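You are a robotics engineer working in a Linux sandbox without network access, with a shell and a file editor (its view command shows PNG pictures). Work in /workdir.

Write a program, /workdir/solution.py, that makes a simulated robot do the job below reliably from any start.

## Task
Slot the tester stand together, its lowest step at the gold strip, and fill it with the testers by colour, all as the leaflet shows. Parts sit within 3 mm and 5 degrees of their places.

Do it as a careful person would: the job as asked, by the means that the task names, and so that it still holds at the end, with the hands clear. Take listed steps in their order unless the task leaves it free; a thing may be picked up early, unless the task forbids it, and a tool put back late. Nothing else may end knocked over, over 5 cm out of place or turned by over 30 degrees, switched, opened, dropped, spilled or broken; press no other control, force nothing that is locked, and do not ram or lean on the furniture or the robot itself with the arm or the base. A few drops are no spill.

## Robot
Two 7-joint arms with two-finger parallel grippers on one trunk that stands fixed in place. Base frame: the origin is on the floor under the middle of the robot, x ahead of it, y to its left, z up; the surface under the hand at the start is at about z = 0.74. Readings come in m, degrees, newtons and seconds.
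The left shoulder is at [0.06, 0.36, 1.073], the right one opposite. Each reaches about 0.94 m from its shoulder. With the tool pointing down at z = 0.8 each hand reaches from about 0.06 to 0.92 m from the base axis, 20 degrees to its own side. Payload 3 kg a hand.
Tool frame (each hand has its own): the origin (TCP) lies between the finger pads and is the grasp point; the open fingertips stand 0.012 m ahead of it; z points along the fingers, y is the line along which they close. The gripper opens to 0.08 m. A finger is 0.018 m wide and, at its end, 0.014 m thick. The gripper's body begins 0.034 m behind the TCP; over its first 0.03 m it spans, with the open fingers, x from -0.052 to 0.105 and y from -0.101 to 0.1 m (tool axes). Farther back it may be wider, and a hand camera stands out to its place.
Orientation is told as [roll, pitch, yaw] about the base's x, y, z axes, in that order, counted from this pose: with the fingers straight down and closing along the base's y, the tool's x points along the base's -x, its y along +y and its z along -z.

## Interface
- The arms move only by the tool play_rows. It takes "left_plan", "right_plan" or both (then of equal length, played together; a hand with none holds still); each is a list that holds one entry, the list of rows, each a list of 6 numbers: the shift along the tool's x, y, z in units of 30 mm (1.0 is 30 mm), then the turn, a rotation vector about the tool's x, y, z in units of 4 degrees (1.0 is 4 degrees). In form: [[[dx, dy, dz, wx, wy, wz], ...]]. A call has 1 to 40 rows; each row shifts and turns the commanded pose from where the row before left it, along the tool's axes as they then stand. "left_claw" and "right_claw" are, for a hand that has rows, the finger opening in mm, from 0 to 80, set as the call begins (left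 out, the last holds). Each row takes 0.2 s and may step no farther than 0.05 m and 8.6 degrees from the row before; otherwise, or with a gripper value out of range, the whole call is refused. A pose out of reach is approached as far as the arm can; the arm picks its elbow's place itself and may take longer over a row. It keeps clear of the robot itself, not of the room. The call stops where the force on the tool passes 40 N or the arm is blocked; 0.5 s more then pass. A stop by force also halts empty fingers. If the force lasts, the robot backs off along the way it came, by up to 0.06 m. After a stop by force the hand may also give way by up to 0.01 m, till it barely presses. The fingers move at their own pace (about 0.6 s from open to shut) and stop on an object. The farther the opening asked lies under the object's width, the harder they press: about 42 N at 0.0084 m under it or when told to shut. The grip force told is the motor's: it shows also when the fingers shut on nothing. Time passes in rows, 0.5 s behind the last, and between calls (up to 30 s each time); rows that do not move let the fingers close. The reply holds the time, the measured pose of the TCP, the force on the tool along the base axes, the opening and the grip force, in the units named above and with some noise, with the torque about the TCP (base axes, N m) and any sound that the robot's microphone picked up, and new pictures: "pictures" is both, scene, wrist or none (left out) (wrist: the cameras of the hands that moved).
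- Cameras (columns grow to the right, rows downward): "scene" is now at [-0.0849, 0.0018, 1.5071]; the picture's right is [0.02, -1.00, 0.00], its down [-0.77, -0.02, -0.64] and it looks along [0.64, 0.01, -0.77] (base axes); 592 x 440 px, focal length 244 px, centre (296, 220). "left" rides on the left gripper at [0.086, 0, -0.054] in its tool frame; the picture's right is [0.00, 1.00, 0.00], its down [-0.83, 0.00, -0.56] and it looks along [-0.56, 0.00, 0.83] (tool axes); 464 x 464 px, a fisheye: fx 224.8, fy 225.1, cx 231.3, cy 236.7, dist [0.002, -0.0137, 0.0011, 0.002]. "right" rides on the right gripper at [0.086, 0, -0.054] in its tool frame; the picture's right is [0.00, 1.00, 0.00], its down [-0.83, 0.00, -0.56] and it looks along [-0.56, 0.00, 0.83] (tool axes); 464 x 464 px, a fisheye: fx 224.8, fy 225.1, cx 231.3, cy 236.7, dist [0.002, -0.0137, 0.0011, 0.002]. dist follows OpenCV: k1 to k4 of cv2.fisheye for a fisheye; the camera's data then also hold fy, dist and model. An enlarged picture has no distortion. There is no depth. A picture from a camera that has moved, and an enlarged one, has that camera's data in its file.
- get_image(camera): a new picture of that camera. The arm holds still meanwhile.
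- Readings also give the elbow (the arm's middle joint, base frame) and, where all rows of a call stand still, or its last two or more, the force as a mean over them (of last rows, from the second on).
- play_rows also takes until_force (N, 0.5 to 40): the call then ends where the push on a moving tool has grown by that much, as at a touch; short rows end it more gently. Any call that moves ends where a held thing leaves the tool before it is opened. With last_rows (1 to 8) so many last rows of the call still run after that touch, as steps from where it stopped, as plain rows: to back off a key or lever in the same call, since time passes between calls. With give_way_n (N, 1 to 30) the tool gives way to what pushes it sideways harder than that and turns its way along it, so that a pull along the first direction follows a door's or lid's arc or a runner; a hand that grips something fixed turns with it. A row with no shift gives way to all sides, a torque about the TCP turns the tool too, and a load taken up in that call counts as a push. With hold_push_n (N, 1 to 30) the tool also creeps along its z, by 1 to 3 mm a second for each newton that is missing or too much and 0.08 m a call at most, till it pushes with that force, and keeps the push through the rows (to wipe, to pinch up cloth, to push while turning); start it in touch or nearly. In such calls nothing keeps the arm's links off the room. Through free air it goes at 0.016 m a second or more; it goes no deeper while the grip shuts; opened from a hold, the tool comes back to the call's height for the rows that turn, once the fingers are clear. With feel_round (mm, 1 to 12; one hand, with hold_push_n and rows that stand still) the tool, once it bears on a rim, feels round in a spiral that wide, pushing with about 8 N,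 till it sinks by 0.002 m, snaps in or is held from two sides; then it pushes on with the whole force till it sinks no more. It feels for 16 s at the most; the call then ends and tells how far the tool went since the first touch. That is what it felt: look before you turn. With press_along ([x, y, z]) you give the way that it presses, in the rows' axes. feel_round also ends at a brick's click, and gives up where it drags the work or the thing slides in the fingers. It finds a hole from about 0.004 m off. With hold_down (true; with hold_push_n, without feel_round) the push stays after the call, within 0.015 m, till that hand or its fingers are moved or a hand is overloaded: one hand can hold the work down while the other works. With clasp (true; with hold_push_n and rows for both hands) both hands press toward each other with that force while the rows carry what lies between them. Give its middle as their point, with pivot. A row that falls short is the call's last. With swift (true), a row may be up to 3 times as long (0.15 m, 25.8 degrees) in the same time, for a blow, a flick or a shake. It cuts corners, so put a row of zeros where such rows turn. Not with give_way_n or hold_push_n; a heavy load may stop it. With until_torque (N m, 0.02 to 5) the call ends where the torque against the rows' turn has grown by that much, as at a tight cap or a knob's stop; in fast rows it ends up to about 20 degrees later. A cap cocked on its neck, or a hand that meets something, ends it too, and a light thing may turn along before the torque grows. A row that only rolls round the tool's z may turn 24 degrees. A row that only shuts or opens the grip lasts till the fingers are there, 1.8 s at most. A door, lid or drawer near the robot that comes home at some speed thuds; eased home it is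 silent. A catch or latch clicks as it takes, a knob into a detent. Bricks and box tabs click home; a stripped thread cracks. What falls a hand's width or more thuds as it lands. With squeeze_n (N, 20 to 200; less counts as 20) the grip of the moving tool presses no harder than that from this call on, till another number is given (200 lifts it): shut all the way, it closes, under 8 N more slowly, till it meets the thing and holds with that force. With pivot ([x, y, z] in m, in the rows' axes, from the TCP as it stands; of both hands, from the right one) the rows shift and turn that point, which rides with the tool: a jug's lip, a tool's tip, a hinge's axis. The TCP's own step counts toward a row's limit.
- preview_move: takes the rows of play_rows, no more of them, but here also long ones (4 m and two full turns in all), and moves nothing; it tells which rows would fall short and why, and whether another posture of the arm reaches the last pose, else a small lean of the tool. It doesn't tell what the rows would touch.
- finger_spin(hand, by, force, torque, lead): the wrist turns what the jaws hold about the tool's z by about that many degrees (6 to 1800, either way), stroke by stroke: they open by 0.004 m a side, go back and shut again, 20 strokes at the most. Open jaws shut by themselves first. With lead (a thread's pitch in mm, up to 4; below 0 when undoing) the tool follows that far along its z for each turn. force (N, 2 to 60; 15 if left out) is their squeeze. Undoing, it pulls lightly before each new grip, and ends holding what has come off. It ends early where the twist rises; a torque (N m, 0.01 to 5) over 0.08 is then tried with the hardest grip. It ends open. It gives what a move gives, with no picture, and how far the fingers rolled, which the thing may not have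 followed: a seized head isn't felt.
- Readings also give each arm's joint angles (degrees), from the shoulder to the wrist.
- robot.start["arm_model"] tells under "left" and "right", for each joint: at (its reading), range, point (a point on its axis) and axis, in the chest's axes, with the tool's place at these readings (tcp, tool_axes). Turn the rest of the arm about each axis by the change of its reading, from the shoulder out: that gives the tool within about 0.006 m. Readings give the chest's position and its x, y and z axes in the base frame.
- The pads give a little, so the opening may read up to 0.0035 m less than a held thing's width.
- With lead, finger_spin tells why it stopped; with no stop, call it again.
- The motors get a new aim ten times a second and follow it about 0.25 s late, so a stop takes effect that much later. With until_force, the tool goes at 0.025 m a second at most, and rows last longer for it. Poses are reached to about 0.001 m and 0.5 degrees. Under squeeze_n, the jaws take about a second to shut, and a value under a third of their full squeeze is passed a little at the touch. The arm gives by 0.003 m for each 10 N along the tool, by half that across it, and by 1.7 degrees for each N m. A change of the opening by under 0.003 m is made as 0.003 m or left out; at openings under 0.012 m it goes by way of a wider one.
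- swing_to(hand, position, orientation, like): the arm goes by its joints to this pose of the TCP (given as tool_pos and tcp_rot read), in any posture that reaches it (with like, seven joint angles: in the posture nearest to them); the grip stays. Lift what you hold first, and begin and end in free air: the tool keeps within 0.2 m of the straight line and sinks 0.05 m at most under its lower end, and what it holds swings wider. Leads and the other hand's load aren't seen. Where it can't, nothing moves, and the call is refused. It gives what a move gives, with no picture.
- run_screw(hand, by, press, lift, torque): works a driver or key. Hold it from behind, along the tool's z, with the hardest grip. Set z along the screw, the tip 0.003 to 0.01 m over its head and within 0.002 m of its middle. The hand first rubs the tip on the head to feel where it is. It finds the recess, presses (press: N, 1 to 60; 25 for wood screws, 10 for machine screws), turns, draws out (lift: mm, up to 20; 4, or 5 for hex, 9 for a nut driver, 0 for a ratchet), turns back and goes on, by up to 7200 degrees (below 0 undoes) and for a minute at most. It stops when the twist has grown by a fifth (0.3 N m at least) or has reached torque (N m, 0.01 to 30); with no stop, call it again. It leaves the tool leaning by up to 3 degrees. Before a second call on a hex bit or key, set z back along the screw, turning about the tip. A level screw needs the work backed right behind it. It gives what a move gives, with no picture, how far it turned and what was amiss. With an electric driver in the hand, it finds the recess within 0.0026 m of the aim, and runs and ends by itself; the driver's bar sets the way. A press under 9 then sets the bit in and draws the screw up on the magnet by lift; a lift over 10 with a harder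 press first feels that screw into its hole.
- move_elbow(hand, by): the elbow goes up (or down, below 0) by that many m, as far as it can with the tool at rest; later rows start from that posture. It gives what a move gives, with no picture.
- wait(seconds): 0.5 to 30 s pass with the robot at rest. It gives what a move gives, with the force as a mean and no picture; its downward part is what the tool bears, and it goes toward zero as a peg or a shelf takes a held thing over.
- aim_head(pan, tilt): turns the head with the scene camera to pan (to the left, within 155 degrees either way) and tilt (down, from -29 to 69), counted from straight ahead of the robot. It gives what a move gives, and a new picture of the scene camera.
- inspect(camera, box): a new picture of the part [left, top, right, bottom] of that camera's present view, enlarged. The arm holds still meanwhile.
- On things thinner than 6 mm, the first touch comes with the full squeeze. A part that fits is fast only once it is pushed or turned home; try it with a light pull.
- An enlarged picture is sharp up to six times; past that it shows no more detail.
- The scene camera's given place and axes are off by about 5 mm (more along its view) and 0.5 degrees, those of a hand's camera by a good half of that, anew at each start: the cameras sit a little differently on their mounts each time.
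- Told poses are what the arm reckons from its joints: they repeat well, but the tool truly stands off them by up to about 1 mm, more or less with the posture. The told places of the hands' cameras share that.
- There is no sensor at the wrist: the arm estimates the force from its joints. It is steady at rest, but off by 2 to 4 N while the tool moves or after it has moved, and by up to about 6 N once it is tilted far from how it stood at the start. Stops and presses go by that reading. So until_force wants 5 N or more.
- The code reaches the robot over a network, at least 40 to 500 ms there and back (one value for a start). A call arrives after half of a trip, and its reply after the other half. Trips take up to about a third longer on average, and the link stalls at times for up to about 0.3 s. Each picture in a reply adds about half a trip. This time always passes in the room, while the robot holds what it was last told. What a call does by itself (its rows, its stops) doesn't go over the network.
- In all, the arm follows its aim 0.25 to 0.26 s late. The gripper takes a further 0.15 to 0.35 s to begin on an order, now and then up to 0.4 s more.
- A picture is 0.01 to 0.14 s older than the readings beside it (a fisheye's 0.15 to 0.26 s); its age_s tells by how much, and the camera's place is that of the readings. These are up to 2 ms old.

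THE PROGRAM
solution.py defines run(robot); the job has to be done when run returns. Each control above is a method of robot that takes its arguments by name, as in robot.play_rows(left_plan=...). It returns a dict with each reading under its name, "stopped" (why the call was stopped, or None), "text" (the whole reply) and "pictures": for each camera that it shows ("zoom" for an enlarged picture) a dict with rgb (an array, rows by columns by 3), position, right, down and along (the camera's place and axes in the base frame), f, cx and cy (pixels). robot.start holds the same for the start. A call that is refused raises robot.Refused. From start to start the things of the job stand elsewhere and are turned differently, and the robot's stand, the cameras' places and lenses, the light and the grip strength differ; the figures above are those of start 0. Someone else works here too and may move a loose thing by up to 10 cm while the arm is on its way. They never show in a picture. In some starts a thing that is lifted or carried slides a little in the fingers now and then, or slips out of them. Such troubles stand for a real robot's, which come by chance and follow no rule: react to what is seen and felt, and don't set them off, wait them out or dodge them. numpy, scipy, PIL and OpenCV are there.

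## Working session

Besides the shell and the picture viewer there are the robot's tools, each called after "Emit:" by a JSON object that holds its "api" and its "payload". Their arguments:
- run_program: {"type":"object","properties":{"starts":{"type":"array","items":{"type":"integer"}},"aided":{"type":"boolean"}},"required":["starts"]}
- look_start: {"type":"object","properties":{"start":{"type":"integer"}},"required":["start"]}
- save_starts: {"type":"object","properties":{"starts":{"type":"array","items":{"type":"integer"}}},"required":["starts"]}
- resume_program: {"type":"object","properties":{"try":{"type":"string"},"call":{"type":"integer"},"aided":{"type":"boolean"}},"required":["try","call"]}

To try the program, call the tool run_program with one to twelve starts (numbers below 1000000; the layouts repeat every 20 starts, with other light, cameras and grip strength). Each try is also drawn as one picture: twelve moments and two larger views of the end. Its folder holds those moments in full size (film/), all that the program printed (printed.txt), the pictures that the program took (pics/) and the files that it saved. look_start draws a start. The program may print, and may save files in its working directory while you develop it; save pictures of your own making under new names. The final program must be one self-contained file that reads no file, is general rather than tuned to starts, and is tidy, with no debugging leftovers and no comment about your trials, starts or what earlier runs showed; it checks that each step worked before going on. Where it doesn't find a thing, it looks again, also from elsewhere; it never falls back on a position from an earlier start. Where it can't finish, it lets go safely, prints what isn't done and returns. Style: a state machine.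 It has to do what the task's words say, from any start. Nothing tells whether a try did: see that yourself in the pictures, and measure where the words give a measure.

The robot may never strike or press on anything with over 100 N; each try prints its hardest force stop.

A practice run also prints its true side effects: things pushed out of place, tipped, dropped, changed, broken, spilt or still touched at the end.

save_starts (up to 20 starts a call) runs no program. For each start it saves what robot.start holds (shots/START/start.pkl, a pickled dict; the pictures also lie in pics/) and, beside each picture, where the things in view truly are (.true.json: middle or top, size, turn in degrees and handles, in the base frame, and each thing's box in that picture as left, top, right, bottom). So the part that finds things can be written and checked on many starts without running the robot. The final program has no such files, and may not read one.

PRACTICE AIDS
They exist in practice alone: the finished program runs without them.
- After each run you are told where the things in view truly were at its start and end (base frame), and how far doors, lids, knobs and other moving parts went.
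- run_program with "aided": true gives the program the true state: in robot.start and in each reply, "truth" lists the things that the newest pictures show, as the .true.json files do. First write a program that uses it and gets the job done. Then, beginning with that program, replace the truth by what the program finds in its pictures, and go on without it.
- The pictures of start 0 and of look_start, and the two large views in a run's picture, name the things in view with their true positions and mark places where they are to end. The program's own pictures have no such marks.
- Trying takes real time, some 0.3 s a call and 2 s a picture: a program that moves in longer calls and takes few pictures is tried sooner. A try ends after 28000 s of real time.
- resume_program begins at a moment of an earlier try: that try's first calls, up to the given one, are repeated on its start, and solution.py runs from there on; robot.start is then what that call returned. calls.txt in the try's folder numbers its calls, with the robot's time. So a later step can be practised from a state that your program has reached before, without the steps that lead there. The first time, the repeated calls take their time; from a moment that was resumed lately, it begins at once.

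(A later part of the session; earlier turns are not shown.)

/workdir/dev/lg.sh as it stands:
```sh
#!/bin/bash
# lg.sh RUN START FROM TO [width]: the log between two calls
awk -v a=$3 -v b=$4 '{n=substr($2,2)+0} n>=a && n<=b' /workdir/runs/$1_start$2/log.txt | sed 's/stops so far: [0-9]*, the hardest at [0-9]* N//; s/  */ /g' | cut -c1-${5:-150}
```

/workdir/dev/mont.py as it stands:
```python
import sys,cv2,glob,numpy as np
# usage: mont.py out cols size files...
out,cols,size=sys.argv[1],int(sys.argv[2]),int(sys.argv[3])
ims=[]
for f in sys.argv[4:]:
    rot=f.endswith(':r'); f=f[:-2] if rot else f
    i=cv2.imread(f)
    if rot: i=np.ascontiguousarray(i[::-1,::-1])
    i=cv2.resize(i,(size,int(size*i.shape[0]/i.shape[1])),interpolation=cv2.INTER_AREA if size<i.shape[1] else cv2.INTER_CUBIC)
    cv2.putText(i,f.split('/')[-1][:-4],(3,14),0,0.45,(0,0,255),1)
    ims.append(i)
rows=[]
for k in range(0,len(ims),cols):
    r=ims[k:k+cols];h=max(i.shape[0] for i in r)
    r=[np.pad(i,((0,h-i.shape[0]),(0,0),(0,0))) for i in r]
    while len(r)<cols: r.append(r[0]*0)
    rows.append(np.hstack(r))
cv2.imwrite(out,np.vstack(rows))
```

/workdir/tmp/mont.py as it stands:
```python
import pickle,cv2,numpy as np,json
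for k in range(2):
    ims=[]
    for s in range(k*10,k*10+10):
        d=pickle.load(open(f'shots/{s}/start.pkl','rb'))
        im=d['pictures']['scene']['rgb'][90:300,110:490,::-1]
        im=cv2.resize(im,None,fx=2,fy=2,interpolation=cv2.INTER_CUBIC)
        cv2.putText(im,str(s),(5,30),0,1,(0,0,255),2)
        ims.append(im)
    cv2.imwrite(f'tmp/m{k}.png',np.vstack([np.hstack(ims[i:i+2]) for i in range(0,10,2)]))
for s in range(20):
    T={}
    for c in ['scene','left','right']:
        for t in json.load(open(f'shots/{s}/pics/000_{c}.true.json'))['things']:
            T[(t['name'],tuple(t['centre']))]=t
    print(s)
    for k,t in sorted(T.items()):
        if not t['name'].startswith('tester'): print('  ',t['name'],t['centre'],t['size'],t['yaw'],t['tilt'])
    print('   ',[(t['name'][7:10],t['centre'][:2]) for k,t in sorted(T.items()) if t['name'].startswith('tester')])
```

```bash
cd /workdir; dev/lg.sh 063 402 84 128 170 | grep -v "LOOK\|SPRAY\|DROPPER\|POT " | head -110
```

```text
155.0 #84 play_ l 3 [ 542.4 -283.2 812.3] [ 0.2 -11.8 2.3] F [-0.1 0.2 0.2] gap 24.1 
157.2 #85 play_ l 1 {'until_force': 10} [ 542.4 -283.6 775.8] [ 0.2 -11.8 2.3] F [ 0.5 -0.6 0.8] gap 24.1 
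158.5 #86 play_ l 1 {'left_claw': 0.0} [ 542.5 -283.6 776.2] [ 0.2 -11.8 1.9] F [ 0.6 -0.2 1.1] gap 5.8 
160.0 #87 play_ l 3 [ 542.3 -283.6 801.2] [ 0.2 -11.8 1.8] F [ 1.4 -0.3 -2. ] gap 0.0 STOP the held thing left the tool 
160.0 #87 STATE recover
161.8 #88 STATE failed cross brace
161.8 #88 STATE choose
161.8 #88 STATE search
163.6 #89 play_ l 5 [ 542.1 -283. 1009.7] [ 0.2 -11.8 1.7] F [ 0.1 0.7 -1.5] gap 0.0 
164.5 #90 play_ r 1 [ 360.2 -599.7 1130.2] [ -0.2 -28. 42.2] F [-0.8 -0.5 0. ] gap 5.8 
168.0 #91 swing l 0 [ 543.3 -153. 1005.8] [ 0.1 10. -105.1] F [-1.1 -0.6 -0.5] gap 0.0 
169.2 #92 play_ l 2 [ 543.3 -153. 1005.6] [ 0.1 10. -105. ] F [-1.1 -0.6 -0.5] gap 0.0 
172.7 #93 swing l 0 [ 478.6 -193.7 1005.6] [-0.1 10.1 5.3] F [ 0.1 0. -1. ] gap 0.0 
173.8 #94 play_ l 2 [ 478.6 -193.6 1005.4] [-0.1 10.1 5.2] F [ 0.2 -0.1 -0.7] gap 0.0 
176.9 #95 swing l 0 [ 606.9 307.6 1100.2] [-19.3 -0.1 -33. ] F [-0.1 -2.1 0. ] gap 0.0 
179.9 #96 swing l 0 [ 359.9 600.1 1130.2] [ 0. -28.1 -71.9] F [ 1.2 -2. -0.8] gap 0.0 
181.2 #98 SIDE scene 98 f 832
181.2 #98 fit group17 pr 3 d [ 0.8 0.8 -0.4 -0. -0. -0. ] q 0.85 985 1.0
181.2 #98 fit BRACE pr 1.5 d [ 0.6 -0.1 -5.4 -0. 0.2 -0.5] q 0.18 500 2.1
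181.2 #98 fit BRACE pr 3 d [ 1. 6.6 22.2 -1.4 -0.6 -0.9] q 0.23 610 2.5
181.2 #98 SEATED cross brace q 0.18 h -5.0
181.2 #98 fit BRACE pr 8 d [ 6.8 -1.4 -18.5 -3.5 -6. -0.1] q 0.73 335 1.5
181.2 #98 fit BRACE pr 8 d [-11.8 -1.3 -13. -6.3 4.2 0.1] q 0.36 654 2.6
181.2 #98 fit BRACE pr 8 d [ -0.5 -1. -12.3 -6. 2. 0.1] q 0.60 388 1.7
181.2 #98 fit BRACE pr 8 d [-1.2 1.4 12.7 -7.2 -1.9 -0.1] q 0.38 420 1.8
181.2 #98 fit BRACE pr 8 d [ 5.7 1.1 13.1 -4. -3.7 -0.4] q 0.45 613 2.6
181.2 #98 fit BRACE pr 8 d [ 6.6 -1. -13. -3.9 2.8 0.4] q 0.42 635 2.6
181.2 #98 fit BRACE pr 8 d [ 0.1 -1.1 9.4 7.8 8.6 0.3] q 0.39 417 1.8
181.2 #98 fit BRACE pr 8 d [10.1 1.2 -7.3 8.4 -9.3 -0.3] q 0.61 391 1.7
181.2 #98 fit BRACE pr 8 d [ 3.5 1.1 -1.5 -10.3 -4.5 0.9] q 0.42 364 1.6
181.2 #98 fit BRACE pr 8 d [ 3.4 -1.2 1.1 -10. 4.4 -0.8] q 0.72 353 1.6
181.2 #98 fit BRACE pr 8 d [ 2.9 2.3 1.7 -12.9 0.2 0.6] q 0.32 337 1.4
181.2 #98 fit BRACE pr 8 d [ 11.6 -1.8 -1.8 -12.7 -0. 0.3] q 0.64 328 1.4
181.2 #98 fit BRACE pr 8 d [ 1.8 -0.7 -0.1 0.1 0. 0.1] q 0.65 481 2.0
181.2 #98 fit BRACE pr 8 d [-13.9 -0.7 -6.3 -0.1 3.8 0. ] q 0.66 488 2.0
181.2 #98 fit BRACE pr 8 d [-0.4 -1.2 -8.4 -0. -3.8 0. ] q 0.42 499 2.1
181.2 #98 DROPPED cross brace True [ 592.9 -296.4 749. -20.9 -0.6 2.1]
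181.2 #98 STATE choose
181.2 #98 STATE take cross brace left turn 0 grip [0] seating True
197.2 #99 swing l 0 [ 687.3 301. 1060.1] [-13.9 -10.2 -33.1] F [-0.3 -1.3 -0.7] gap 0.0 
200.2 #100 swing l 0 [ 542.3 -287.7 899.4] [-20.9 -0.1 2.3] F [-0.3 -1.3 -0.4] gap 0.0 
201.5 #101 play_ l 3 {'left_claw': 24.0} [ 542.3 -287.4 859.7] [-21. -0.1 2.2] F [-1.2 -0.2 -0.6] gap 24.0 
201.5 #101 fit group2 pr 5.0 d [ 1.5 0.5 0. -0. -0. -0.1] q 0.80 333 0.8
203.4 #102 play_ l 4 [ 542.9 -274.2 810.6] [-21. -0.1 2.2] F [-0.4 -1.4 0.6] gap 24.0 
205.8 #103 play_ l 1 {'until_force': 10} [ 543.3 -285.1 780.4] [-20.8 -0.1 2.2] F [-1.5 -0.2 0.9] gap 24.1 STOP the force on the tool changed by as much as was asked 
207.1 #104 play_ l 2 [ 544.4 -286.8 860. ] [-21.1 -0.2 1.8] F [ 0.6 -1.4 -1.7] gap 24.0 
207.1 #104 STATE failed cross brace
207.1 #104 STATE choose
207.1 #104 STATE take cross brace left turn 0 grip [2] seating True
208.4 #105 swing l 0 [ 543.7 -287.1 860.1] [-21.1 8.9 -1.5] F [ 0.4 -1.2 -1. ] gap 24.0 
209.9 #106 play_ l 3 {'left_claw': 24.0} [ 543.7 -287.1 860.1] [-21.1 8.9 -1.5] F [ 0.4 -1.2 -1.1] gap 24.0 
209.9 #106 fit group2 pr 5.0 d [-0.1 0. -0. -0. -0. 0. ] q 0.88 281 0.8
211.8 #107 play_ l 4 [ 543.1 -273.8 811.1] [-21.2 8.9 -1.5] F [-0.8 -2.4 -1.3] gap 24.0 
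214.1 #108 play_ l 1 {'until_force': 10} [ 543. -285.7 781.7] [-21. 8.9 -1.4] F [-0.2 0.1 0.9] gap 24.0 STOP the force on the tool changed by as much as was asked 
215.2 #109 play_ l 2 [ 545.4 -285.7 859.8] [-21.2 9.4 -1.4] F [-0.4 -1.4 -1.5] gap 24.0 
215.2 #109 STATE failed cross brace
215.2 #109 STATE choose
215.2 #109 STATE take cross brace left turn 0 grip [0] seating True
216.6 #110 swing l 0 [ 544.3 -286.5 859.9] [-20.8 -0.3 2.2] F [-0.8 -2.3 -0.2] gap 24.0 
217.8 #111 play_ l 3 {'left_claw': 24.0} [ 544. -286.9 860.3] [-20.8 -0.3 2.2] F [-0.9 -2.1 -0.4] gap 24.0 
217.8 #111 fit group2 pr 5.0 d [-1. -0. -0. -0. -0. -0.1] q 0.48 277 0.8
217.8 #111 fit group2 pr 16 d [-1. -0. -0. -0. -0. -0.1] q 0.48 277 0.8
217.8 #111 fit group19 pr 5 d [ 0.5 -2.5 0. 0. -0. 2. ] q 0.22 474 0.6
217.8 #111 fit group19 pr 5 d [-3.3 2.5 -0. -0. -0. 0.5] q 0.10 419 0.6
217.8 #111 fit group19 pr 5 d [ 4. 8.6 -0. -0. -0. 2.5] q 0.15 599 0.6
217.8 #111 fit group2 pr 20 d [-41. 1.3 -0. -0. -0. -0.1] q 0.48 277 0.8
217.8 #111 fit group2 pr 20 d [-22.2 -34. -0. -0. -0. -0.1] q 0.48 277 0.8
217.8 #111 fit group2 pr 20 d [ 17.8 -35.3 -0. -0. -0. -0.1] q 0.48 277 0.8
217.8 #111 fit group2 pr 20 d [38.9 -1.4 -0. -0. -0. -0.1] q 0.48 277 0.8
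217.8 #111 fit group2 pr 20 d [20.1 33.9 -0. -0. -0. -0.1] q 0.48 277 0.8
217.8 #111 fit group2 pr 20 d [-19.8 35.3 -0. -0. -0. -0.1] q 0.48 277 0.8
217.8 #111 fit group2 pr 20 d [-20.5 2.5 0. -0. -0. -0.2] q 0.25 373 0.8
217.8 #111 fit group2 pr 20 d [-11.2 -37.8 0. -0. -0. -0.2] q 0.25 373 0.8
217.8 #111 fit group2 pr 20 d [-53.1 11.2 0. 0. 0. 0.1] q 0.30 221 0.6
217.8 #111 fit group2 pr 20 d [-3.1 24.2 0. -0. 0. -0.1] q 0.34 314 0.8
217.8 #111 fit group2 pr 20 d [26.6 8.5 0. 0. 0. 0.1] q 0.30 220 0.6
217.8 #111 fit group2 pr 20 d [ 14.2 -42.3 -0. -0. -0. -0.1] q 0.22 301 0.8
217.8 #111 fit group2 pr 20 d [26.3 -2.7 -0. -0. -0. -0.1] q 0.22 301 0.8
217.8 #111 fit group2 pr 20 d [16.9 37.6 -0. -0. -0. -0.1] q 0.22 301 0.8
217.8 #111 fit group2 pr 20 d [41.5 29.5 -0. -0. -0. 0. ] q 0.31 214 0.8
217.8 #111 fit group2 pr 20 d [ 1.8 47.6 0. 0. 0. 0.1] q 0.31 276 0.8
217.8 #111 fit group2 pr 20 d [-38.3 32.3 -0. -0. 0. 0. ] q 0.31 214 0.8
217.8 #111 fit group2 pr 20 d [-8.4 42.2 0. -0. -0. -0.2] q 0.25 373 0.8
217.8 #111 fit group2 pr 20 d [-4.1 1. 0. 0. -0. 0.1] q 0.37 226 0.8
217.8 #111 fit group2 pr 20 d [ 0.5 12.5 -0. -0. 0. -0.4] q 0.33 275 0.9
217.8 #111 fit group2 pr 20 d [11.6 2.3 -0. -0. -0. 11.5] q 0.49 211 0.8
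223.2 #112 play_ l 4 [ 542. -274.5 810.4] [-20.8 -0.2 2.2] F [-1.8 -0.8 0. ] gap 24.0 
225.6 #113 play_ l 1 {'until_force': 10} [ 542.4 -285.2 780.6] [-20.7 -0.2 2.2] F [-1. -0.8 0.5] gap 24.0 STOP the force on the tool changed by as much as was asked 
226.8 #114 play_ l 2 [ 542.4 -286.9 859.8] [-21.2 -0.3 1.7] F [-0.4 -1.2 -1.3] gap 24.0 
226.8 #114 STATE failed cross brace
226.8 #114 STATE choose
226.8 #114 STATE take cross brace left turn 0 grip [2] seating True
228.3 #115 swing l 0 [ 542.7 -287. 859.8] [-21.2 9. -1.5] F [-1.1 -2.5 0.4] gap 24.0 
229.6 #116 play_ l 3 {'left_claw': 24.0} [ 542.7 -287. 859.8] [-21.2 9. -1.5] F [-1.1 -2.4 0.5] gap 24.0 
229.6 #116 fit group2 pr 5.0 d [ 1.1 -0.2 0. -0. -0. 0.1] q 0.84 292 0.8
231.6 #117 play_ l 4 [ 543.5 -274.3 810.6] [-21.3 9. -1.5] F [-1.8 -1.9 0.3] gap 24.0 
233.9 #118 play_ l 1 {'until_force': 10} [ 543.5 -286.3 781.6] [-21.1 9. -1.4] F [-1.6 -1.8 0.6] gap 24.0 STOP the force on the tool changed by as much as was asked 
235.1 #119 play_ l 2 [ 544.5 -286.5 859.2] [-21.1 9. -1.4] F [-0.3 -2. -0.1] gap 24.0 
235.1 #119 STATE failed cross brace
235.1 #119 STATE choose
235.1 #119 STATE search
236.6 #120 play_ l 4 [ 544.7 -285.8 1008.6] [-21.1 8.9 -1.4] F [-2.5 -1.8 0.5] gap 24.0 
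237.5 #121 play_ r 1 [ 360.2 -599.7 1130.1] [ -0.2 -28. 42.2] F [-0.6 -1.2 0. ] gap 5.8 
240.6 #122 swing l 0 [ 546. -166.9 1005.7] [ 0.2 9.8 -105.6] F [-1.2 -1.3 0. ] gap 24.0 
241.7 #123 play_ l 2 [ 545.8 -166.9 1005.7] [ 0.2 9.9 -105.6] F [-1.3 -1.1 0.1] gap 24.0 
245.3 #124 swing l 0 [ 481.4 -207. 1005.9] [0. 9.8 5. ] F [-0.8 -1.9 0. ] gap 24.0 
246.4 #125 play_ l 2 [ 481.5 -207. 1005.8] [0. 9.9 4.9] F [-0.8 -1.9 -0.1] gap 24.0 
249.6 #126 swing l 0 [ 615.2 305.6 1103.6] [-19.1 0. -33.1] F [-0.5 -1. 0.5] gap 24.0 
252.6 #127 swing l 0 [ 359.5 600.2 1130. ] [ 0. -28.2 -71.9] F [ 0.3 -2.2 -1.4] gap 24.0 
```

```bash
cd /workdir; dev/lg.sh 063 402 128 145 170 | grep -v "LOOK\|SPRAY\|DROPPER\|POT " | grep -v "q 0.[0-5]" | head -40; python3 dev/mont.py tmp/m.png 3 600 runs/063_start402/ov_098.jpg runs/063_start402/ov_092.jpg runs/063_start402/ov_094.jpg
```

```text
253.8 #129 SIDE scene 129 f 817
253.8 #129 fit group17 pr 3 d [ 0.8 0.9 -0.4 0. -0. -0. ] q 0.84 976 1.0
253.8 #129 fit BRACE pr 8 d [ 0.9 -1.3 -0.6 -0.1 -0.1 0.2] q 0.67 427 1.8
253.8 #129 fit BRACE pr 8 d [-14.8 -1.2 -6.9 -0.2 3.6 0.2] q 0.69 429 1.8
253.8 #129 DROPPED cross brace True [ 594.3 -282.3 745.7 -0.2 -0.2 2.2]
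253.8 #129 STATE choose
253.8 #129 STATE take cross brace left turn 0 grip [1] seating True
269.6 #130 swing l 0 [ 688.3 319.7 1066.5] [ -8.2 1. -32.4] F [-0.2 -0.5 -1.5] gap 24.0 
272.7 #131 swing l 0 [ 543.7 -284.4 899.6] [ -0.3 -12.4 2.1] F [1.1 2. 0.1] gap 24.0 
274.0 #132 play_ l 3 {'left_claw': 24.0} [ 543.8 -283.8 860.5] [ -0.3 -12.3 2. ] F [-0.3 1.2 -1.2] gap 24.0 
274.0 #132 fit group2 pr 5.0 d [-0.6 0.1 -0. -0. -0. -0.3] q 0.74 384 0.9
275.8 #133 play_ l 3 [ 543.4 -283.6 811.9] [ -0.4 -12.3 2. ] F [-1.3 0.4 -0.4] gap 24.0 
277.9 #134 play_ l 1 {'until_force': 10} [ 543.3 -283.4 775.9] [ -0.3 -12.3 2. ] F [0.2 0.8 0.2] gap 24.0 
279.2 #135 play_ l 1 {'left_claw': 0.0} [ 543.4 -283.3 775.2] [ -0.3 -12.3 2. ] F [1.1 0.9 0.1] gap 5.8 
280.5 #136 play_ l 3 [ 543.2 -283.1 800.4] [ -0.3 -12.2 2. ] F [-0.9 -1.2 -1.4] gap 5.8 
280.5 #136 STATE put cross brace left turn 0 grip [1] seating True
282.2 #137 play_ l 4 [ 543.8 -283.8 974.4] [ -0.3 -12.2 2. ] F [-0.1 0.1 -1.1] gap 5.8 
286.7 #138 swing l 0 [610.3 63.3 975.2] [ -0.3 -12.3 -101.2] F [-1.8 -1.1 0.1] gap 5.8 
287.8 #139 play_ l 2 [610.2 63.3 975.1] [ -0.2 -12.3 -101.2] F [-1.6 -1.3 0. ] gap 5.8 
287.8 #139 fit group17 pr 5.0 d [ 1.5 1.2 0. -0. -0. -0.2] q 0.80 863 0.9
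287.8 #139 fit CHEEK pr 1.5 d [-0.1 0.2 0.4 -0. 0.1 -0. ] q 0.73 279 0.9
287.8 #139 fit CHEEK pr 3 d [-0.2 0.2 -6.6 -0. 0.1 -0. ] q 0.73 279 0.9
287.8 #139 SEATED left cheek q 0.73 h 0.5
287.8 #139 fit CHEEK pr 1.5 d [-0.1 0.7 1. -0.4 -0. -0.2] q 0.67 246 0.8
287.8 #139 fit CHEEK pr 3 d [-0. 0.8 -5.8 -0.5 -0.1 -0.2] q 0.67 247 0.8
287.8 #139 SEATED right cheek q 0.67 h 1.1
289.6 #141 SIDE scene 141 f 1261
289.6 #141 fit group17 pr 3 d [-0.4 -0.8 -0.2 -0. -0.1 0.1] q 0.82 895 0.9
289.6 #141 fit BRACE pr 1.2 d [-2.4 0.5 0.8 -0.9 0.3 0.3] q 0.86 227 1.0
289.6 #141 fit BRACE pr 0 d [ 0. 0.3 -0. -0. -0. 0.1] q 0.88 73 0.5
289.6 #141 fit group17 pr 1.2 d [-0.1 0. 0.3 -0. -0. -0. ] q 0.80 867 0.9
292.3 #142 play_ l 5 [610.7 63.8 882.3] [ -0.2 -12.3 -101.6] F [-0.5 -1.2 -0.9] gap 5.8 
293.8 #143 play_ l 1 {'until_force': 9} [610.9 63.8 862.4] [ -0.2 -12.3 -101.6] F [ 0.3 -0.9 -0.1] gap 5.8 
295.1 #144 play_ l 2 [610.9 63.7 862.7] [ -0.2 -12.3 -101.6] F [ 0.3 -0.9 -0.2] gap 5.8 
295.1 #144 fit group17 pr 5.0 d [-0.1 -0.3 0. -0. 0. 0.1] q 0.67 682 0.7
295.1 #144 fit CHEEK pr 1.5 d [ 0.5 0. 1.1 -0.6 0. -0.2] q 0.71 232 0.7
295.1 #144 fit CHEEK pr 3 d [ 0.5 -0. -5.9 -0.6 -0. -0.2] q 0.72 233 0.7
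295.1 #144 SEATED left cheek q 0.71 h 1.2
295.1 #144 fit CHEEK pr 1.5 d [ 0.5 0.2 1. -0.4 -0.4 -0.1] q 0.81 91 0.3
295.1 #144 fit CHEEK pr 3 d [ 0.5 0.1 -6. -0.6 -0.4 -0.2] q 0.82 90 0.3
```

View /workdir/tmp/m.png

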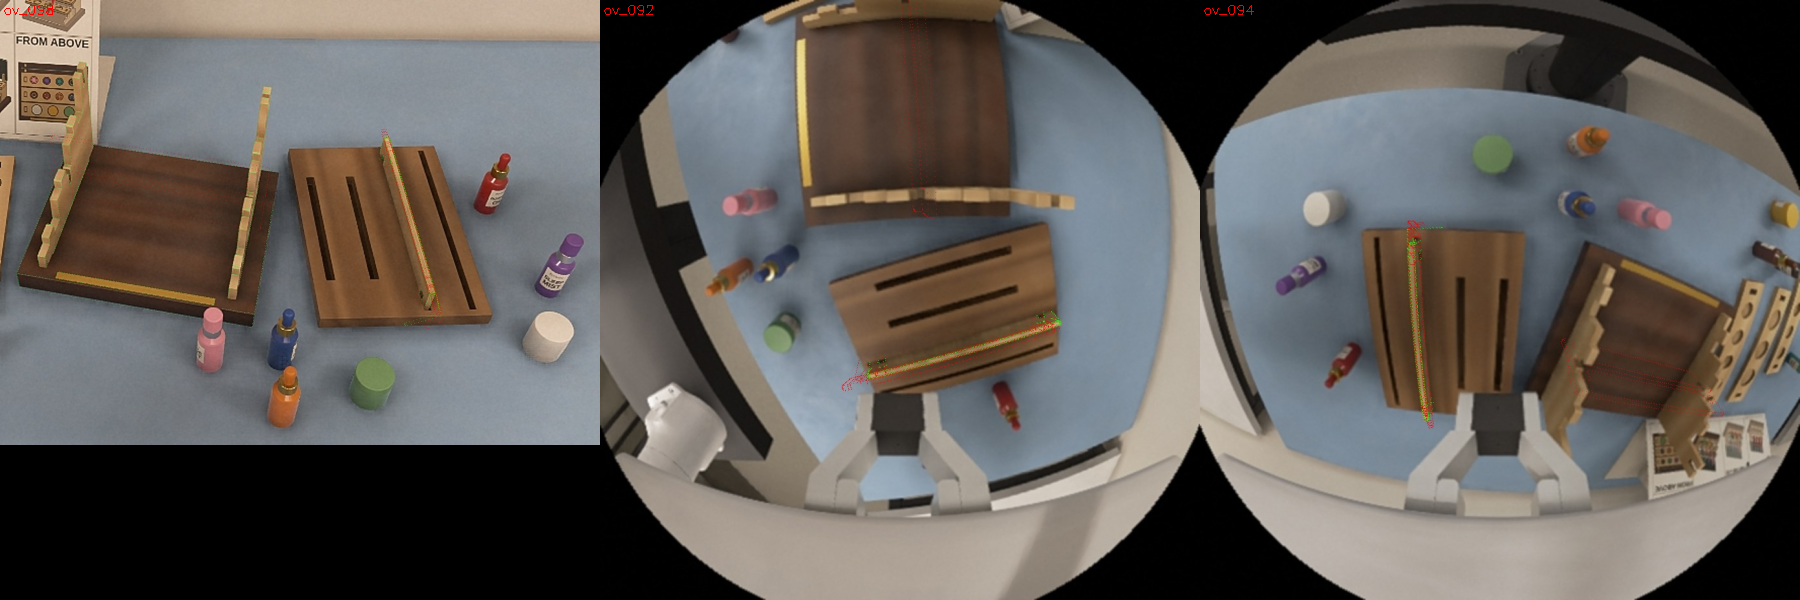

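```bash
cd /workdir; cat src/10_shapes.py src/30_kinematics.py src/40_arms.py
```

```text
# ---------------------------------------------------------------------------------------------------
# Shapes: edges for the cameras, solids for hiding and for keeping clear
# ---------------------------------------------------------------------------------------------------

@dataclass
class Solid:
    """A box, its upright edges rounded by radius (a cylinder where it has no width of its own)."""
    pose: np.ndarray
    half: np.ndarray
    radius: float = 0.0

    def moved(self, pose):
        return Solid(pose @ self.pose, self.half, self.radius)

    @property
    def extent(self):
        return self.half + (self.radius, self.radius, 0)

    def distance(self, points):
        excess = np.abs((points - self.pose[:3, 3]) @ self.pose[:3, :3]) - self.half
        x, y, z = excess[..., 0], excess[..., 1], excess[..., 2]
        side = np.hypot(np.maximum(x, 0), np.maximum(y, 0)) + np.minimum(np.maximum(x, y), 0) - self.radius
        return np.hypot(np.maximum(side, 0), np.maximum(z, 0)) + np.minimum(np.maximum(side, z), 0)

    def hides(self, eye, points, grow=0.0):
        """Which of the points lie behind this solid as seen from eye."""
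        start = (eye - self.pose[:3, 3]) @ self.pose[:3, :3]
        ray = (points - eye) @ self.pose[:3, :3]
        ray = np.where(np.abs(ray) < 1e-9, 1e-9, ray)
        near, far = (-self.extent - grow - start) / ray, (self.extent + grow - start) / ray
        enter, leave = np.minimum(near, far).max(-1), np.maximum(near, far).min(-1)
        return (enter < leave) & (enter < 1) & (leave > 0)

    def skin(self, step):
        """Points all over the surface."""
        points = grid(*[np.linspace(-e, e, int(np.ceil(2 * e / step)) + 1) for e in self.extent])
        points = points[(np.abs(points) > self.extent - 1e-6).any(1)]
        if self.radius:
            points[:, :2] *= np.minimum(1, self.radius / np.maximum(np.hypot(*points[:, :2].T), 1e-6))[:, None]
        return apply(self.pose, points)


def box(x0, x1, y0, y1, z0, z1):
    low, high = np.array([x0, y0, z0], float), np.array([x1, y1, z1], float)
    return Solid(frame((low + high) / 2), np.abs(high - low) / 2)


def cylinder(radius, z0, z1):
    return Solid(shift(z=(z0 + z1) / 2), np.array([0, 0, abs(z1 - z0) / 2]), radius)


def moved(solids, pose):
    return [solid.moved(pose) for solid in solids]


def clearance(points, solids):
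    """The least distance from each set of points (last axis but one) to the solids."""
    least = np.full(points.shape[:-2], 200.0)
    low, high = points.reshape(-1, 3).min(0), points.reshape(-1, 3).max(0)
    for solid in solids:
        reach = np.abs(solid.pose[:3, :3]) @ solid.extent + 100
        if (solid.pose[:3, 3] > low - reach).all() and (solid.pose[:3, 3] < high + reach).all():
            least = np.minimum(least, solid.distance(points).min(-1))
    return least


class Shape:
    """A flat-faced part. Each edge sample is a point, a tangent and the normals of its two faces."""

    def __init__(self, solids=()):
        self.solids = list(solids)
        self.samples = np.zeros((0, 4, 3))

    def line(self, a, b, face, other_face, step=4.0, least=1):
        a, b = np.array(a, float), np.array(b, float)
        count = max(least, int(np.linalg.norm(b - a) / step))
        shares = (np.arange(count) + 1) / (count + 1) if least > 1 else (np.arange(count) + 0.5) / count
        rows = [(a + share * (b - a), unit(b - a), face, other_face) for share in shares]
        self.samples = np.concatenate([self.samples, np.array(rows, float)])

    def prism(self, outline, low, high, upright=False):
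        """An anticlockwise outline in x, y drawn out along z, or (upright) one in x, z drawn out along y."""
        order = [0, 2, 1] if upright else [0, 1, 2]
        outline = np.array(outline, float)
        sides = np.roll(outline, -1, 0) - outline
        normals = np.c_[unit(sides[:, ::-1] * (1, -1)), np.zeros(len(sides))][:, order]
        axis = np.eye(3)[2][order]
        for i, (corner, side) in enumerate(zip(outline, sides)):
            ends = [np.r_[corner, level][order] for level in (low, high)]
            self.line(*ends, normals[i - 1], normals[i], step=3.0, least=4)
            if np.hypot(*side) > 4:
                for end, face in zip(ends, (-axis, axis)):
                    self.line(end, end + np.r_[side, 0][order], normals[i], face)
        return self

    def rim(self, outline, z, up=1):
        """The outline of an opening or an inlay in a level face."""
        for a, b in zip(outline, np.roll(outline, -1, 0)):
            self.line((*a, z), (*b, z), (0, 0, up), (0, 0, up), step=3.0)
        return self

    def add(self, other, pose):
        samples = other.samples @ pose[:3, :3].T
        samples[:, 0] += pose[:3, 3]
        self.samples = np.concatenate([self.samples, samples])
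        self.solids += moved(other.solids, pose)
        return self

    def edges(self, eye):
        """Points and tangents of the edges that show from eye."""
        points, tangents = self.samples[:, 0], self.samples[:, 1]
        facing = np.einsum("nk,nfk->nf", unit(eye - points), self.samples[:, 2:])
        grazing = (facing.min(1) > 0) & (facing.min(1) < 0.06)
        seen = (facing.max(1) > 0.01) & ~grazing
        for solid in self.solids:
            seen &= ~solid.hides(eye, points + 0.3 * self.samples[:, 2:].sum(1), grow=-0.1)
        return points[seen], tangents[seen]

    @cached_property
    def skin(self):
        return np.concatenate([solid.skin(10) for solid in self.solids])

    def overlaps(self, pose, solids):
        """Whether a good share of the part, at that pose, would lie inside the solids."""
        core = 0.9 * self.skin + 0.1 * self.skin.mean(0)
        return np.mean(clearance(apply(pose, core)[:, None], solids) < 0) > 0.15


class Turned(Shape):
    """A round part, by its outline of (radius, z) from the foot up; its colour changes at the heights in bands."""

    def __init__(self, outline, bands, solids):
        super().__init__(solids)
        self.outline, self.bands = np.array(outline, float), bands
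        self.radius, self.height = self.outline.max(0)

    def edges(self, eye):
        corners, sides = self.outline[:-1], np.diff(self.outline, axis=0)
        bearing, span = np.arctan2(eye[1], eye[0]), np.hypot(*eye[:2])
        slant = sides[:, 1] * corners[:, 0] + sides[:, 0] * (eye[2] - corners[:, 1])
        limbs = np.arccos(np.clip(slant / np.maximum(sides[:, 1] * span, 1e-6), -1, 1))  # how far round each side shows
        samples = [(0, 0, 0, 0, 0, 0)]  # radius, z and angle, and the tangent outward, upward and round
        for index, (corner, side, limb) in enumerate(zip(corners, sides, limbs)):
            count = int(np.hypot(*side) / 2.5 + 0.3) * (0.2 < limb < np.pi - 0.2)
            samples += [(*(corner + side * (k + 0.5) / count), way * limb, *unit(side), 0)
                        for k in range(count) for way in (-1, 1)]
            first, last = sorted((limbs[index - 1], limb))
            first = 0.0 if corner[1] in self.bands else first
            count = int((last - first) * corner[0] / 1.5 + 0.5)
            samples += [(*corner, way * (first + (last - first) * (k + 0.5) / count), 0, 0, 1)
                        for k in range(count) for way in (-1, 1)]
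        radius, z, angle, outward, upward, around = np.array(samples[1:]).T
        cos, sin = np.cos(bearing + angle), np.sin(bearing + angle)
        points = np.c_[radius * cos, radius * sin, z]
        tangents = np.c_[outward * cos - around * sin, outward * sin + around * cos, upward]
        rays = points[:, None] + unit(eye - points)[:, None] * np.arange(1, 90, 1.5)[:, None]
        inside = np.interp(rays[..., 2], self.outline[:, 1], self.outline[:, 0]) - np.hypot(rays[..., 0], rays[..., 1])
        seen = inside.max(1) < 0.2
        return points[seen], tangents[seen]


CHAMFER = 1.5
CHEEK_X = 108.3  # how far each cheek stands from the stand's middle
STEPS = ((-73, 20), (-15, 52), (43, 84))  # middle and height of the cheek's steps


def tab(middle, width, foot, height):
    """The outline of a chamfered tab, from right to left."""
    right, left, top, ease = middle + width / 2, middle - width / 2, foot + height, CHAMFER
    return [(right, foot), (right, top - ease), (right - ease, top),
            (left + ease, top), (left, top - ease), (left, foot)]


def notch(middle, width, mouth, depth):
    """The outline of a notch with a chamfered mouth, from right to left; it opens upward if depth > 0."""
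    right, left, ease = middle + width / 2, middle - width / 2, np.sign(depth) * CHAMFER
    return [(right + CHAMFER, mouth), (right, mouth - ease), (right, mouth - depth),
            (left, mouth - depth), (left, mouth - ease), (left - CHAMFER, mouth)]


def make_cheek():
    """x runs from the low front to the post at the back; z = 0 is the shoulder above the tenon."""
    outline = [(-102, 0), (-80, 0), (-80, -12.5), (-78.5, -14), (78.5, -14), (80, -12.5), (80, 0), (102, 0), (102, 135)]
    outline += notch(87, 7, 135, 22) + [(72, 135)]
    solids = [box(-80, 80, -4.5, 4.5, -14, 0), box(72, 102, -4.5, 4.5, 0, 135)]
    for middle, height in STEPS[::-1]:
        outline += [(middle + 29, height)] + (notch(5, 7, height, 20) if height == 52 else [])
        outline += tab(middle, 20, height, 12) + [(middle - 29, height)]
        solids += [box(middle - 29, middle + 29, -4.5, 4.5, 0, height),
                   box(middle - 10, middle + 10, -4.5, 4.5, height, height + 11)]
    return Shape(solids).prism(outline, -4.5, 4.5, upright=True)


def make_board(height, notch_depth):
    """The brace or the sign, standing on its notched edge."""
    outline = [(-125, 0)] + notch(-CHEEK_X, 10, 0, -notch_depth)[::-1] + notch(CHEEK_X, 10, 0, -notch_depth)[::-1]
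    outline += [(125, 0), (125, height), (-125, height)]
    return Shape([box(-125, 125, -3, 3, 0, height)]).prism(outline, -3, 3, upright=True)


def make_shelf(pockets, radius):
    shape = Shape([box(-125, 125, -27, 27, 0, 12)]).prism(rectangle(-125, 125, -27, 27), 0, 12)
    for x in (-CHEEK_X, CHEEK_X):
        hole = rectangle(x - 5, x + 5, -10.5, 10.5)
        shape.rim(hole, 12).rim(hole, 0, up=-1)
    for x in pockets:
        shape.rim(circle(radius, 32, (x, 0)), 12)
    return shape


def make_plinth():
    """z = 0 is the top; the gold strip runs along the front, at -y."""
    shape = Shape([box(-135, 135, -112, 112, -26, 0)]).prism(rectangle(-135, 135, -112, 112), -26, 0)
    for x in (-CHEEK_X, CHEEK_X):
        shape.rim(rectangle(x - 5, x + 5, -75.5, 85.5), 0)
    shape.rim(rectangle(-90, 90, -110, -100), 0)
    x, y, z = shape.samples[:, 0].T
    shape.samples = shape.samples[(y > -111) | (abs(x) > 94) | (z < -1)]  # the strip outshines the edge beside it
    return shape


BOTTLE_POCKETS, POT_POCKETS = (-75, -25, 25, 75), (-64.1, 0, 64.1)
PLINTH, CHEEK, BRACE, SIGN = make_plinth(), make_cheek(), make_board(40, 20), make_board(110, 14)
BOTTLE_SHELF, POT_SHELF = make_shelf(BOTTLE_POCKETS, 14.85), make_shelf(POT_POCKETS, 21)
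BOTTLE = [(0, 0), (13.1, 0), (13.8, 0.7), (13.8, 51.5), (9.5, 57), (9.5, 58)]
SPRAY = Turned(BOTTLE + [(9.5, 69.2), (9.6, 87), (8.6, 88), (0, 88)], (58, 69.2),
               [cylinder(14, 0, 55), cylinder(9.5, 55, 88)])
DROPPER = Turned(BOTTLE + [(9.5, 70), (5.1, 70), (5.1, 77), (5.8, 84), (5.2, 88.3), (2.5, 89.2), (0, 89.2)], (58, 70),
                 [cylinder(14, 0, 55), cylinder(9.5, 55, 70), cylinder(6, 70, 89)])
POT = Turned([(0, 0), (18.7, 0), (20.2, 1.5), (20.2, 40), (19.2, 41), (0, 41)], (), [cylinder(20, 0, 41)])
RACK = Shape([box(-135, 135, -95, 95, -20, 0)]).prism(rectangle(-135, 135, -95, 95), -20, 0)
RACK_SLOTS = ((CHEEK, shift(y=75)), (CHEEK, shift(y=25)), (BRACE, shift(0, -25, -14)), (SIGN, shift(0, -75, -14)))

LEAFLET_FACE = turn(y=30)
LEAFLET = Shape([box(0, 195, -212, 212, 0, 4), box(35, 195, -212, 212, 0, 45)])
LEAFLET.add(Shape([box(0, 40, -212, 212, 0, 304)]).prism(rectangle(0, 4, -212, 212), 0, 304), LEAFLET_FACE)

# ---------------------------------------------------------------------------------------------------
# The hand and the arm as geometry
# ---------------------------------------------------------------------------------------------------

DOWN = turn(y=180)  # the tool with its fingers straight down, closing along y, its camera toward -x
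PALM = [box(-18, 18, -101, 101, -105, -34), box(-52, -18, -17, 17, -81, -45)]
CAMERA_AND_WRIST = [box(75, 110, -13, 13, -81, -47), box(18, 85, -13, 13, -102, -72), cylinder(90, -150, -108),
                    cylinder(50, -260, -150)]


def fingers(opening):
    return [box(-9, 9, side * opening / 2, side * (opening / 2 + thickness), *span)
            for side in (-1, 1) for thickness, span in ((14.5, (-12, 12)), (21, (-22, -12)), (26, (-34, -22)))]


@cache
def hand_skin(opening):
    return np.concatenate([solid.skin(7) for solid in fingers(opening)]
                          + [solid.skin(12) for solid in PALM + CAMERA_AND_WRIST])


def tool_pose(position, yaw=0.0, lean=0.0):
    """The tool pointing down, turned by yaw, with the hand leaning toward its camera's side."""
    return shift(*position) @ turn(z=yaw) @ turn(y=-lean) @ DOWN


class Chain:
    """An arm's joints; works on many postures at once."""
    LIMB_RADIUS = 58

    def __init__(self, model, chest):
        self.rest = np.array(model["at"], float)
        self.axes = unit(model["axis"]) @ chest[:3, :3].T
        self.points = apply(chest, np.array(model["point"]) * 1000)
        self.low, self.high = np.array(model["range"], float).T
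        axes = Rotation.from_matrix(np.array(model["tool_axes"]).T).as_matrix()
        self.tool = chest @ frame(np.array(model["tcp"]) * 1000, axes)
        self.shoulder = self.points[0]
        self.upper_arm = cylinder(165, -90, 340).moved(frame(self.shoulder))  # with the room kept free round it

    def forward(self, joints):
        """The tool's poses, and each joint's axis and point."""
        pose = np.tile(np.eye(4), (len(joints), 1, 1))
        axes, points = [], []
        for axis, point, angle in zip(self.axes, self.points, np.radians(joints - self.rest).T):
            axes.append(pose[:, :3, :3] @ axis)
            points.append(pose[:, :3, :3] @ point + pose[:, :3, 3])
            step = np.tile(np.eye(4), (len(joints), 1, 1))
            step[:, :3, :3] = Rotation.from_rotvec(angle[:, None] * axis).as_matrix()
            step[:, :3, 3] = point - step[:, :3, :3] @ point
            pose = pose @ step
        return pose @ self.tool, np.stack(axes, 1), np.stack(points, 1)

    def limbs(self, joints):
        """The middles of balls that fill the forearm, with its bulge at one side of the wrist."""
        _, axes, points = self.forward(joints)
        line = points[:, 3, None] + (points[:, 4] - points[:, 3])[:, None] * np.linspace(0, 1, 7)[:, None]
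        return np.concatenate([line, line[:, -2:] + 72 * np.sign(self.axes[0, 2]) * axes[:, 5, None]], 1)

    def limb_gaps(self, joints, solids):
        return clearance(self.limbs(joints), solids) - self.LIMB_RADIUS

    def first_guess(self, poses):
        """Elbow-up postures that face the poses, with the last joint turned to suit them."""
        offset = poses[:, :3, 3] - 200 * poses[:, :3, 2] - self.shoulder
        joints = np.tile([0.0, 25, 0, 95, 0, 60, 0], (len(poses), 1))
        joints[:, 0] = np.degrees(np.arctan2(offset[:, 1], offset[:, 0])) * np.sign(self.axes[0, 2])
        tools, axes, _ = self.forward(joints)
        across = np.cross(tools[:, :3, 1], poses[:, :3, 1])
        roll = np.arctan2((across * axes[:, 6]).sum(1), (tools[:, :3, 1] * poses[:, :3, 1]).sum(1))
        joints[:, 6] = np.degrees(roll)
        return joints

    def solve(self, poses, guess=None):
        """Postures for the poses, upright or near the guess, and the room to the joints' ends; < 0 if out of reach."""
        poses = np.asarray(poses)
        joints = self.first_guess(poses) if guess is None else np.array(np.broadcast_to(guess, (len(poses), 7)))
        low = np.maximum(self.low, [-180, -180, -180, 30, -180, -180, -360])
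        upright = np.array([0, 0, 0.25, 0, 0.05, 0, 0]) * (guess is None)
        middle = (self.low[6] + self.high[6]) / 2
        for step in range(30):
            if guess is None:
                joints[:, 6] = (joints[:, 6] - middle + 180) % 360 - 180 + middle
            tools, axes, points = self.forward(joints)
            twist = Rotation.from_matrix(poses[:, :3, :3] @ tools[:, :3, :3].transpose(0, 2, 1)).as_rotvec()
            error = np.c_[(poses[:, :3, 3] - tools[:, :3, 3]) / 300, twist]
            jacobian = np.concatenate([np.cross(axes, tools[:, None, :3, 3] - points) / 300, axes], 2)
            solver = jacobian @ np.linalg.inv(jacobian.transpose(0, 2, 1) @ jacobian + 0.002 * np.eye(6))
            crowding = np.maximum(low + 25 - joints, 0) - np.maximum(joints + 25 - self.high, 0)
            wish = np.radians(0.8 * crowding - upright * joints)[..., None] * (step < 24)
            change = wish + solver @ (error[..., None] - jacobian.transpose(0, 2, 1) @ wish)
            joints += np.clip(np.degrees(change[..., 0]), -20, 20)
        room = np.minimum(joints - low, self.high - joints).min(1)
        return joints, np.where(np.abs(error).max(1) < 0.003, room, -99.0)

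# ---------------------------------------------------------------------------------------------------
# Driving the robot
# ---------------------------------------------------------------------------------------------------

class Stopped(Exception):
    """A move that should have been free met something, or lost what it carried."""


class Link:
    """The robot's controls, and its latest readings."""

    def __init__(self, robot):
        self.robot, self.reply = robot, robot.start

    def call(self, control, **arguments):
        self.reply = getattr(self.robot, control)(**arguments)
        return self.reply

    def close_up(self, camera, whole, points, hand=()):
        """The part of a camera's whole view that shows the points, enlarged."""
        pixels = np.clip(whole.pixels(points), 0, whole.size)
        reply = self.robot.inspect(camera=camera, box=[int(value) for value in (*pixels.min(0), *pixels.max(0))])
        return View(reply["pictures"]["zoom"], inverse(whole.told) @ whole.pose, hand)


class Arm:
    """One arm: its readings, its moves, its camera and what it holds."""

    def __init__(self, link, side):
        start = link.robot.start
        chest = frame(np.array(start["chest position"]) * 1000, np.array(start["chest axes"]).T)
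        self.link, self.side, self.outward = link, side, 1 if side == "left" else -1
        self.chain = Chain(start["arm_model"][side], chest)
        self.aim = self.pose
        self.camera_correction = np.eye(4)

    def reading(self, name):
        return np.array(self.link.reply[f"{self.side}_{name}"], float)

    @property
    def pose(self):
        axes = Rotation.from_euler("xyz", self.reading("tcp_rot"), degrees=True).as_matrix()
        return frame(self.reading("tool_pos") * 1000, axes) @ DOWN

    @property
    def joints(self):
        return self.reading("joint angles")

    @property
    def gap(self):
        return float(self.reading("finger_gap")) * 1000

    @property
    def is_empty(self):
        """Whether the fingers have shut on nothing."""
        return self.gap < 2

    @property
    def solids(self):
        """The hand and the forearm."""
        limbs = [Solid(frame(middle), np.full(3, 50.0)) for middle in self.chain.limbs(self.joints[None])[0]]
        return moved(fingers(self.gap) + PALM + CAMERA_AND_WRIST, self.pose) + limbs

    def play(self, rows, opening=None, **options):
        """Play rows of changes in mm and degrees; tells whether they ran to their end."""
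        if opening is not None:
            options[f"{self.side}_claw"] = float(opening)
        rows = (np.array(rows) / (30, 30, 30, 4, 4, 4)).tolist()
        return not self.link.call("play_rows", **{f"{self.side}_plan": [rows]}, **options)["stopped"]

    def glide(self, *poses, step=45, rest=0, **options):
        """Go through the poses in straight lines; with until_force, tells whether the tool met nothing."""
        rows, here = [], self.aim
        for pose in poses:
            change = change_of(inverse(here) @ pose)
            count = int(max(np.linalg.norm(change[:3]) / step, np.linalg.norm(change[3:]) / 8)) + 1
            stations = [nudge(change * k / count) for k in range(count + 1)]
            rows += [change_of(inverse(a) @ b) for a, b in zip(stations, stations[1:])]
            here = pose
        rows += [np.zeros(6)] * rest
        through = all(self.play(rows[k:k + 40], **options) for k in range(0, len(rows), 40))
        self.note_arrival(here)
        if not through and "until_force" not in options:
            raise Stopped(self.link.reply["stopped"])
        return through

    def set_fingers(self, opening):
        """Open or shut the fingers; tells whether they got there without a stop."""
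        through = self.play([np.zeros(6)], opening)
        self.aim = self.aim if through else self.pose
        return through

    def feel_for_pocket(self):
        """Push down lightly and feel round till the held thing sinks in."""
        self.play([np.zeros(6)] * 3, hold_push_n=10, feel_round=3, press_along=(-self.aim[2, :3]).tolist())
        self.aim = self.pose

    def drag(self, way, push):
        """Press the fingertips on what they touch, and draw it along the way (x, y) in short steps."""
        goal = self.pose[:2, 3] + way
        for _ in range(int(np.linalg.norm(way) / 8) + 12):
            force, left = self.reading("contact_force")[2], goal - self.pose[:2, 3]
            if left @ unit(way) < 3:
                break
            along = unit(left) * min(np.linalg.norm(left), 8) * (force > 0.7 * push)
            step = np.r_[along, np.clip((force - push) / 3.5, -5, 2)]
            self.aim = shift(*step) @ self.aim
            if not self.play([np.r_[step @ self.aim[:3, :3] / 3, 0, 0, 0]] * 3):
                raise Stopped(self.link.reply["stopped"])
        self.glide(raised(self.pose, 3), raised(self.pose, 20), step=6)

    def swing(self, poses, joints):
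        """Go by the joints to the last of the poses, in free air; through them in rows if the robot finds no way."""
        end = poses[-1]
        angles = Rotation.from_matrix((end @ inverse(DOWN))[:3, :3]).as_euler("xyz", degrees=True)
        try:
            self.link.call("swing_to", hand=self.side, position=(end[:3, 3] / 1000).tolist(),
                           orientation=angles.tolist(), like=np.array(joints).tolist())
            self.note_arrival(end)
        except self.link.robot.Refused:
            self.glide(*poses)
        if self.link.reply["stopped"] or distance(self.pose, end) > 10:
            raise Stopped(self.link.reply["stopped"])

    def note_arrival(self, pose):
        """Rows go on from the pose last commanded, unless the tool was kept from it."""
        miss = change_of(inverse(pose) @ self.pose)
        self.aim = pose if np.linalg.norm(miss[:3]) < 1.5 and np.linalg.norm(miss[3:]) < 0.8 else self.pose

    def look(self, *poses, **options):
        """Go through the poses, come to rest and take a picture."""
        self.glide(*poses, rest=2, pictures="wrist", **options)
        return View(self.link.reply["pictures"][self.side], self.camera_correction,
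                    moved(fingers(self.gap) + PALM, self.pose))
```

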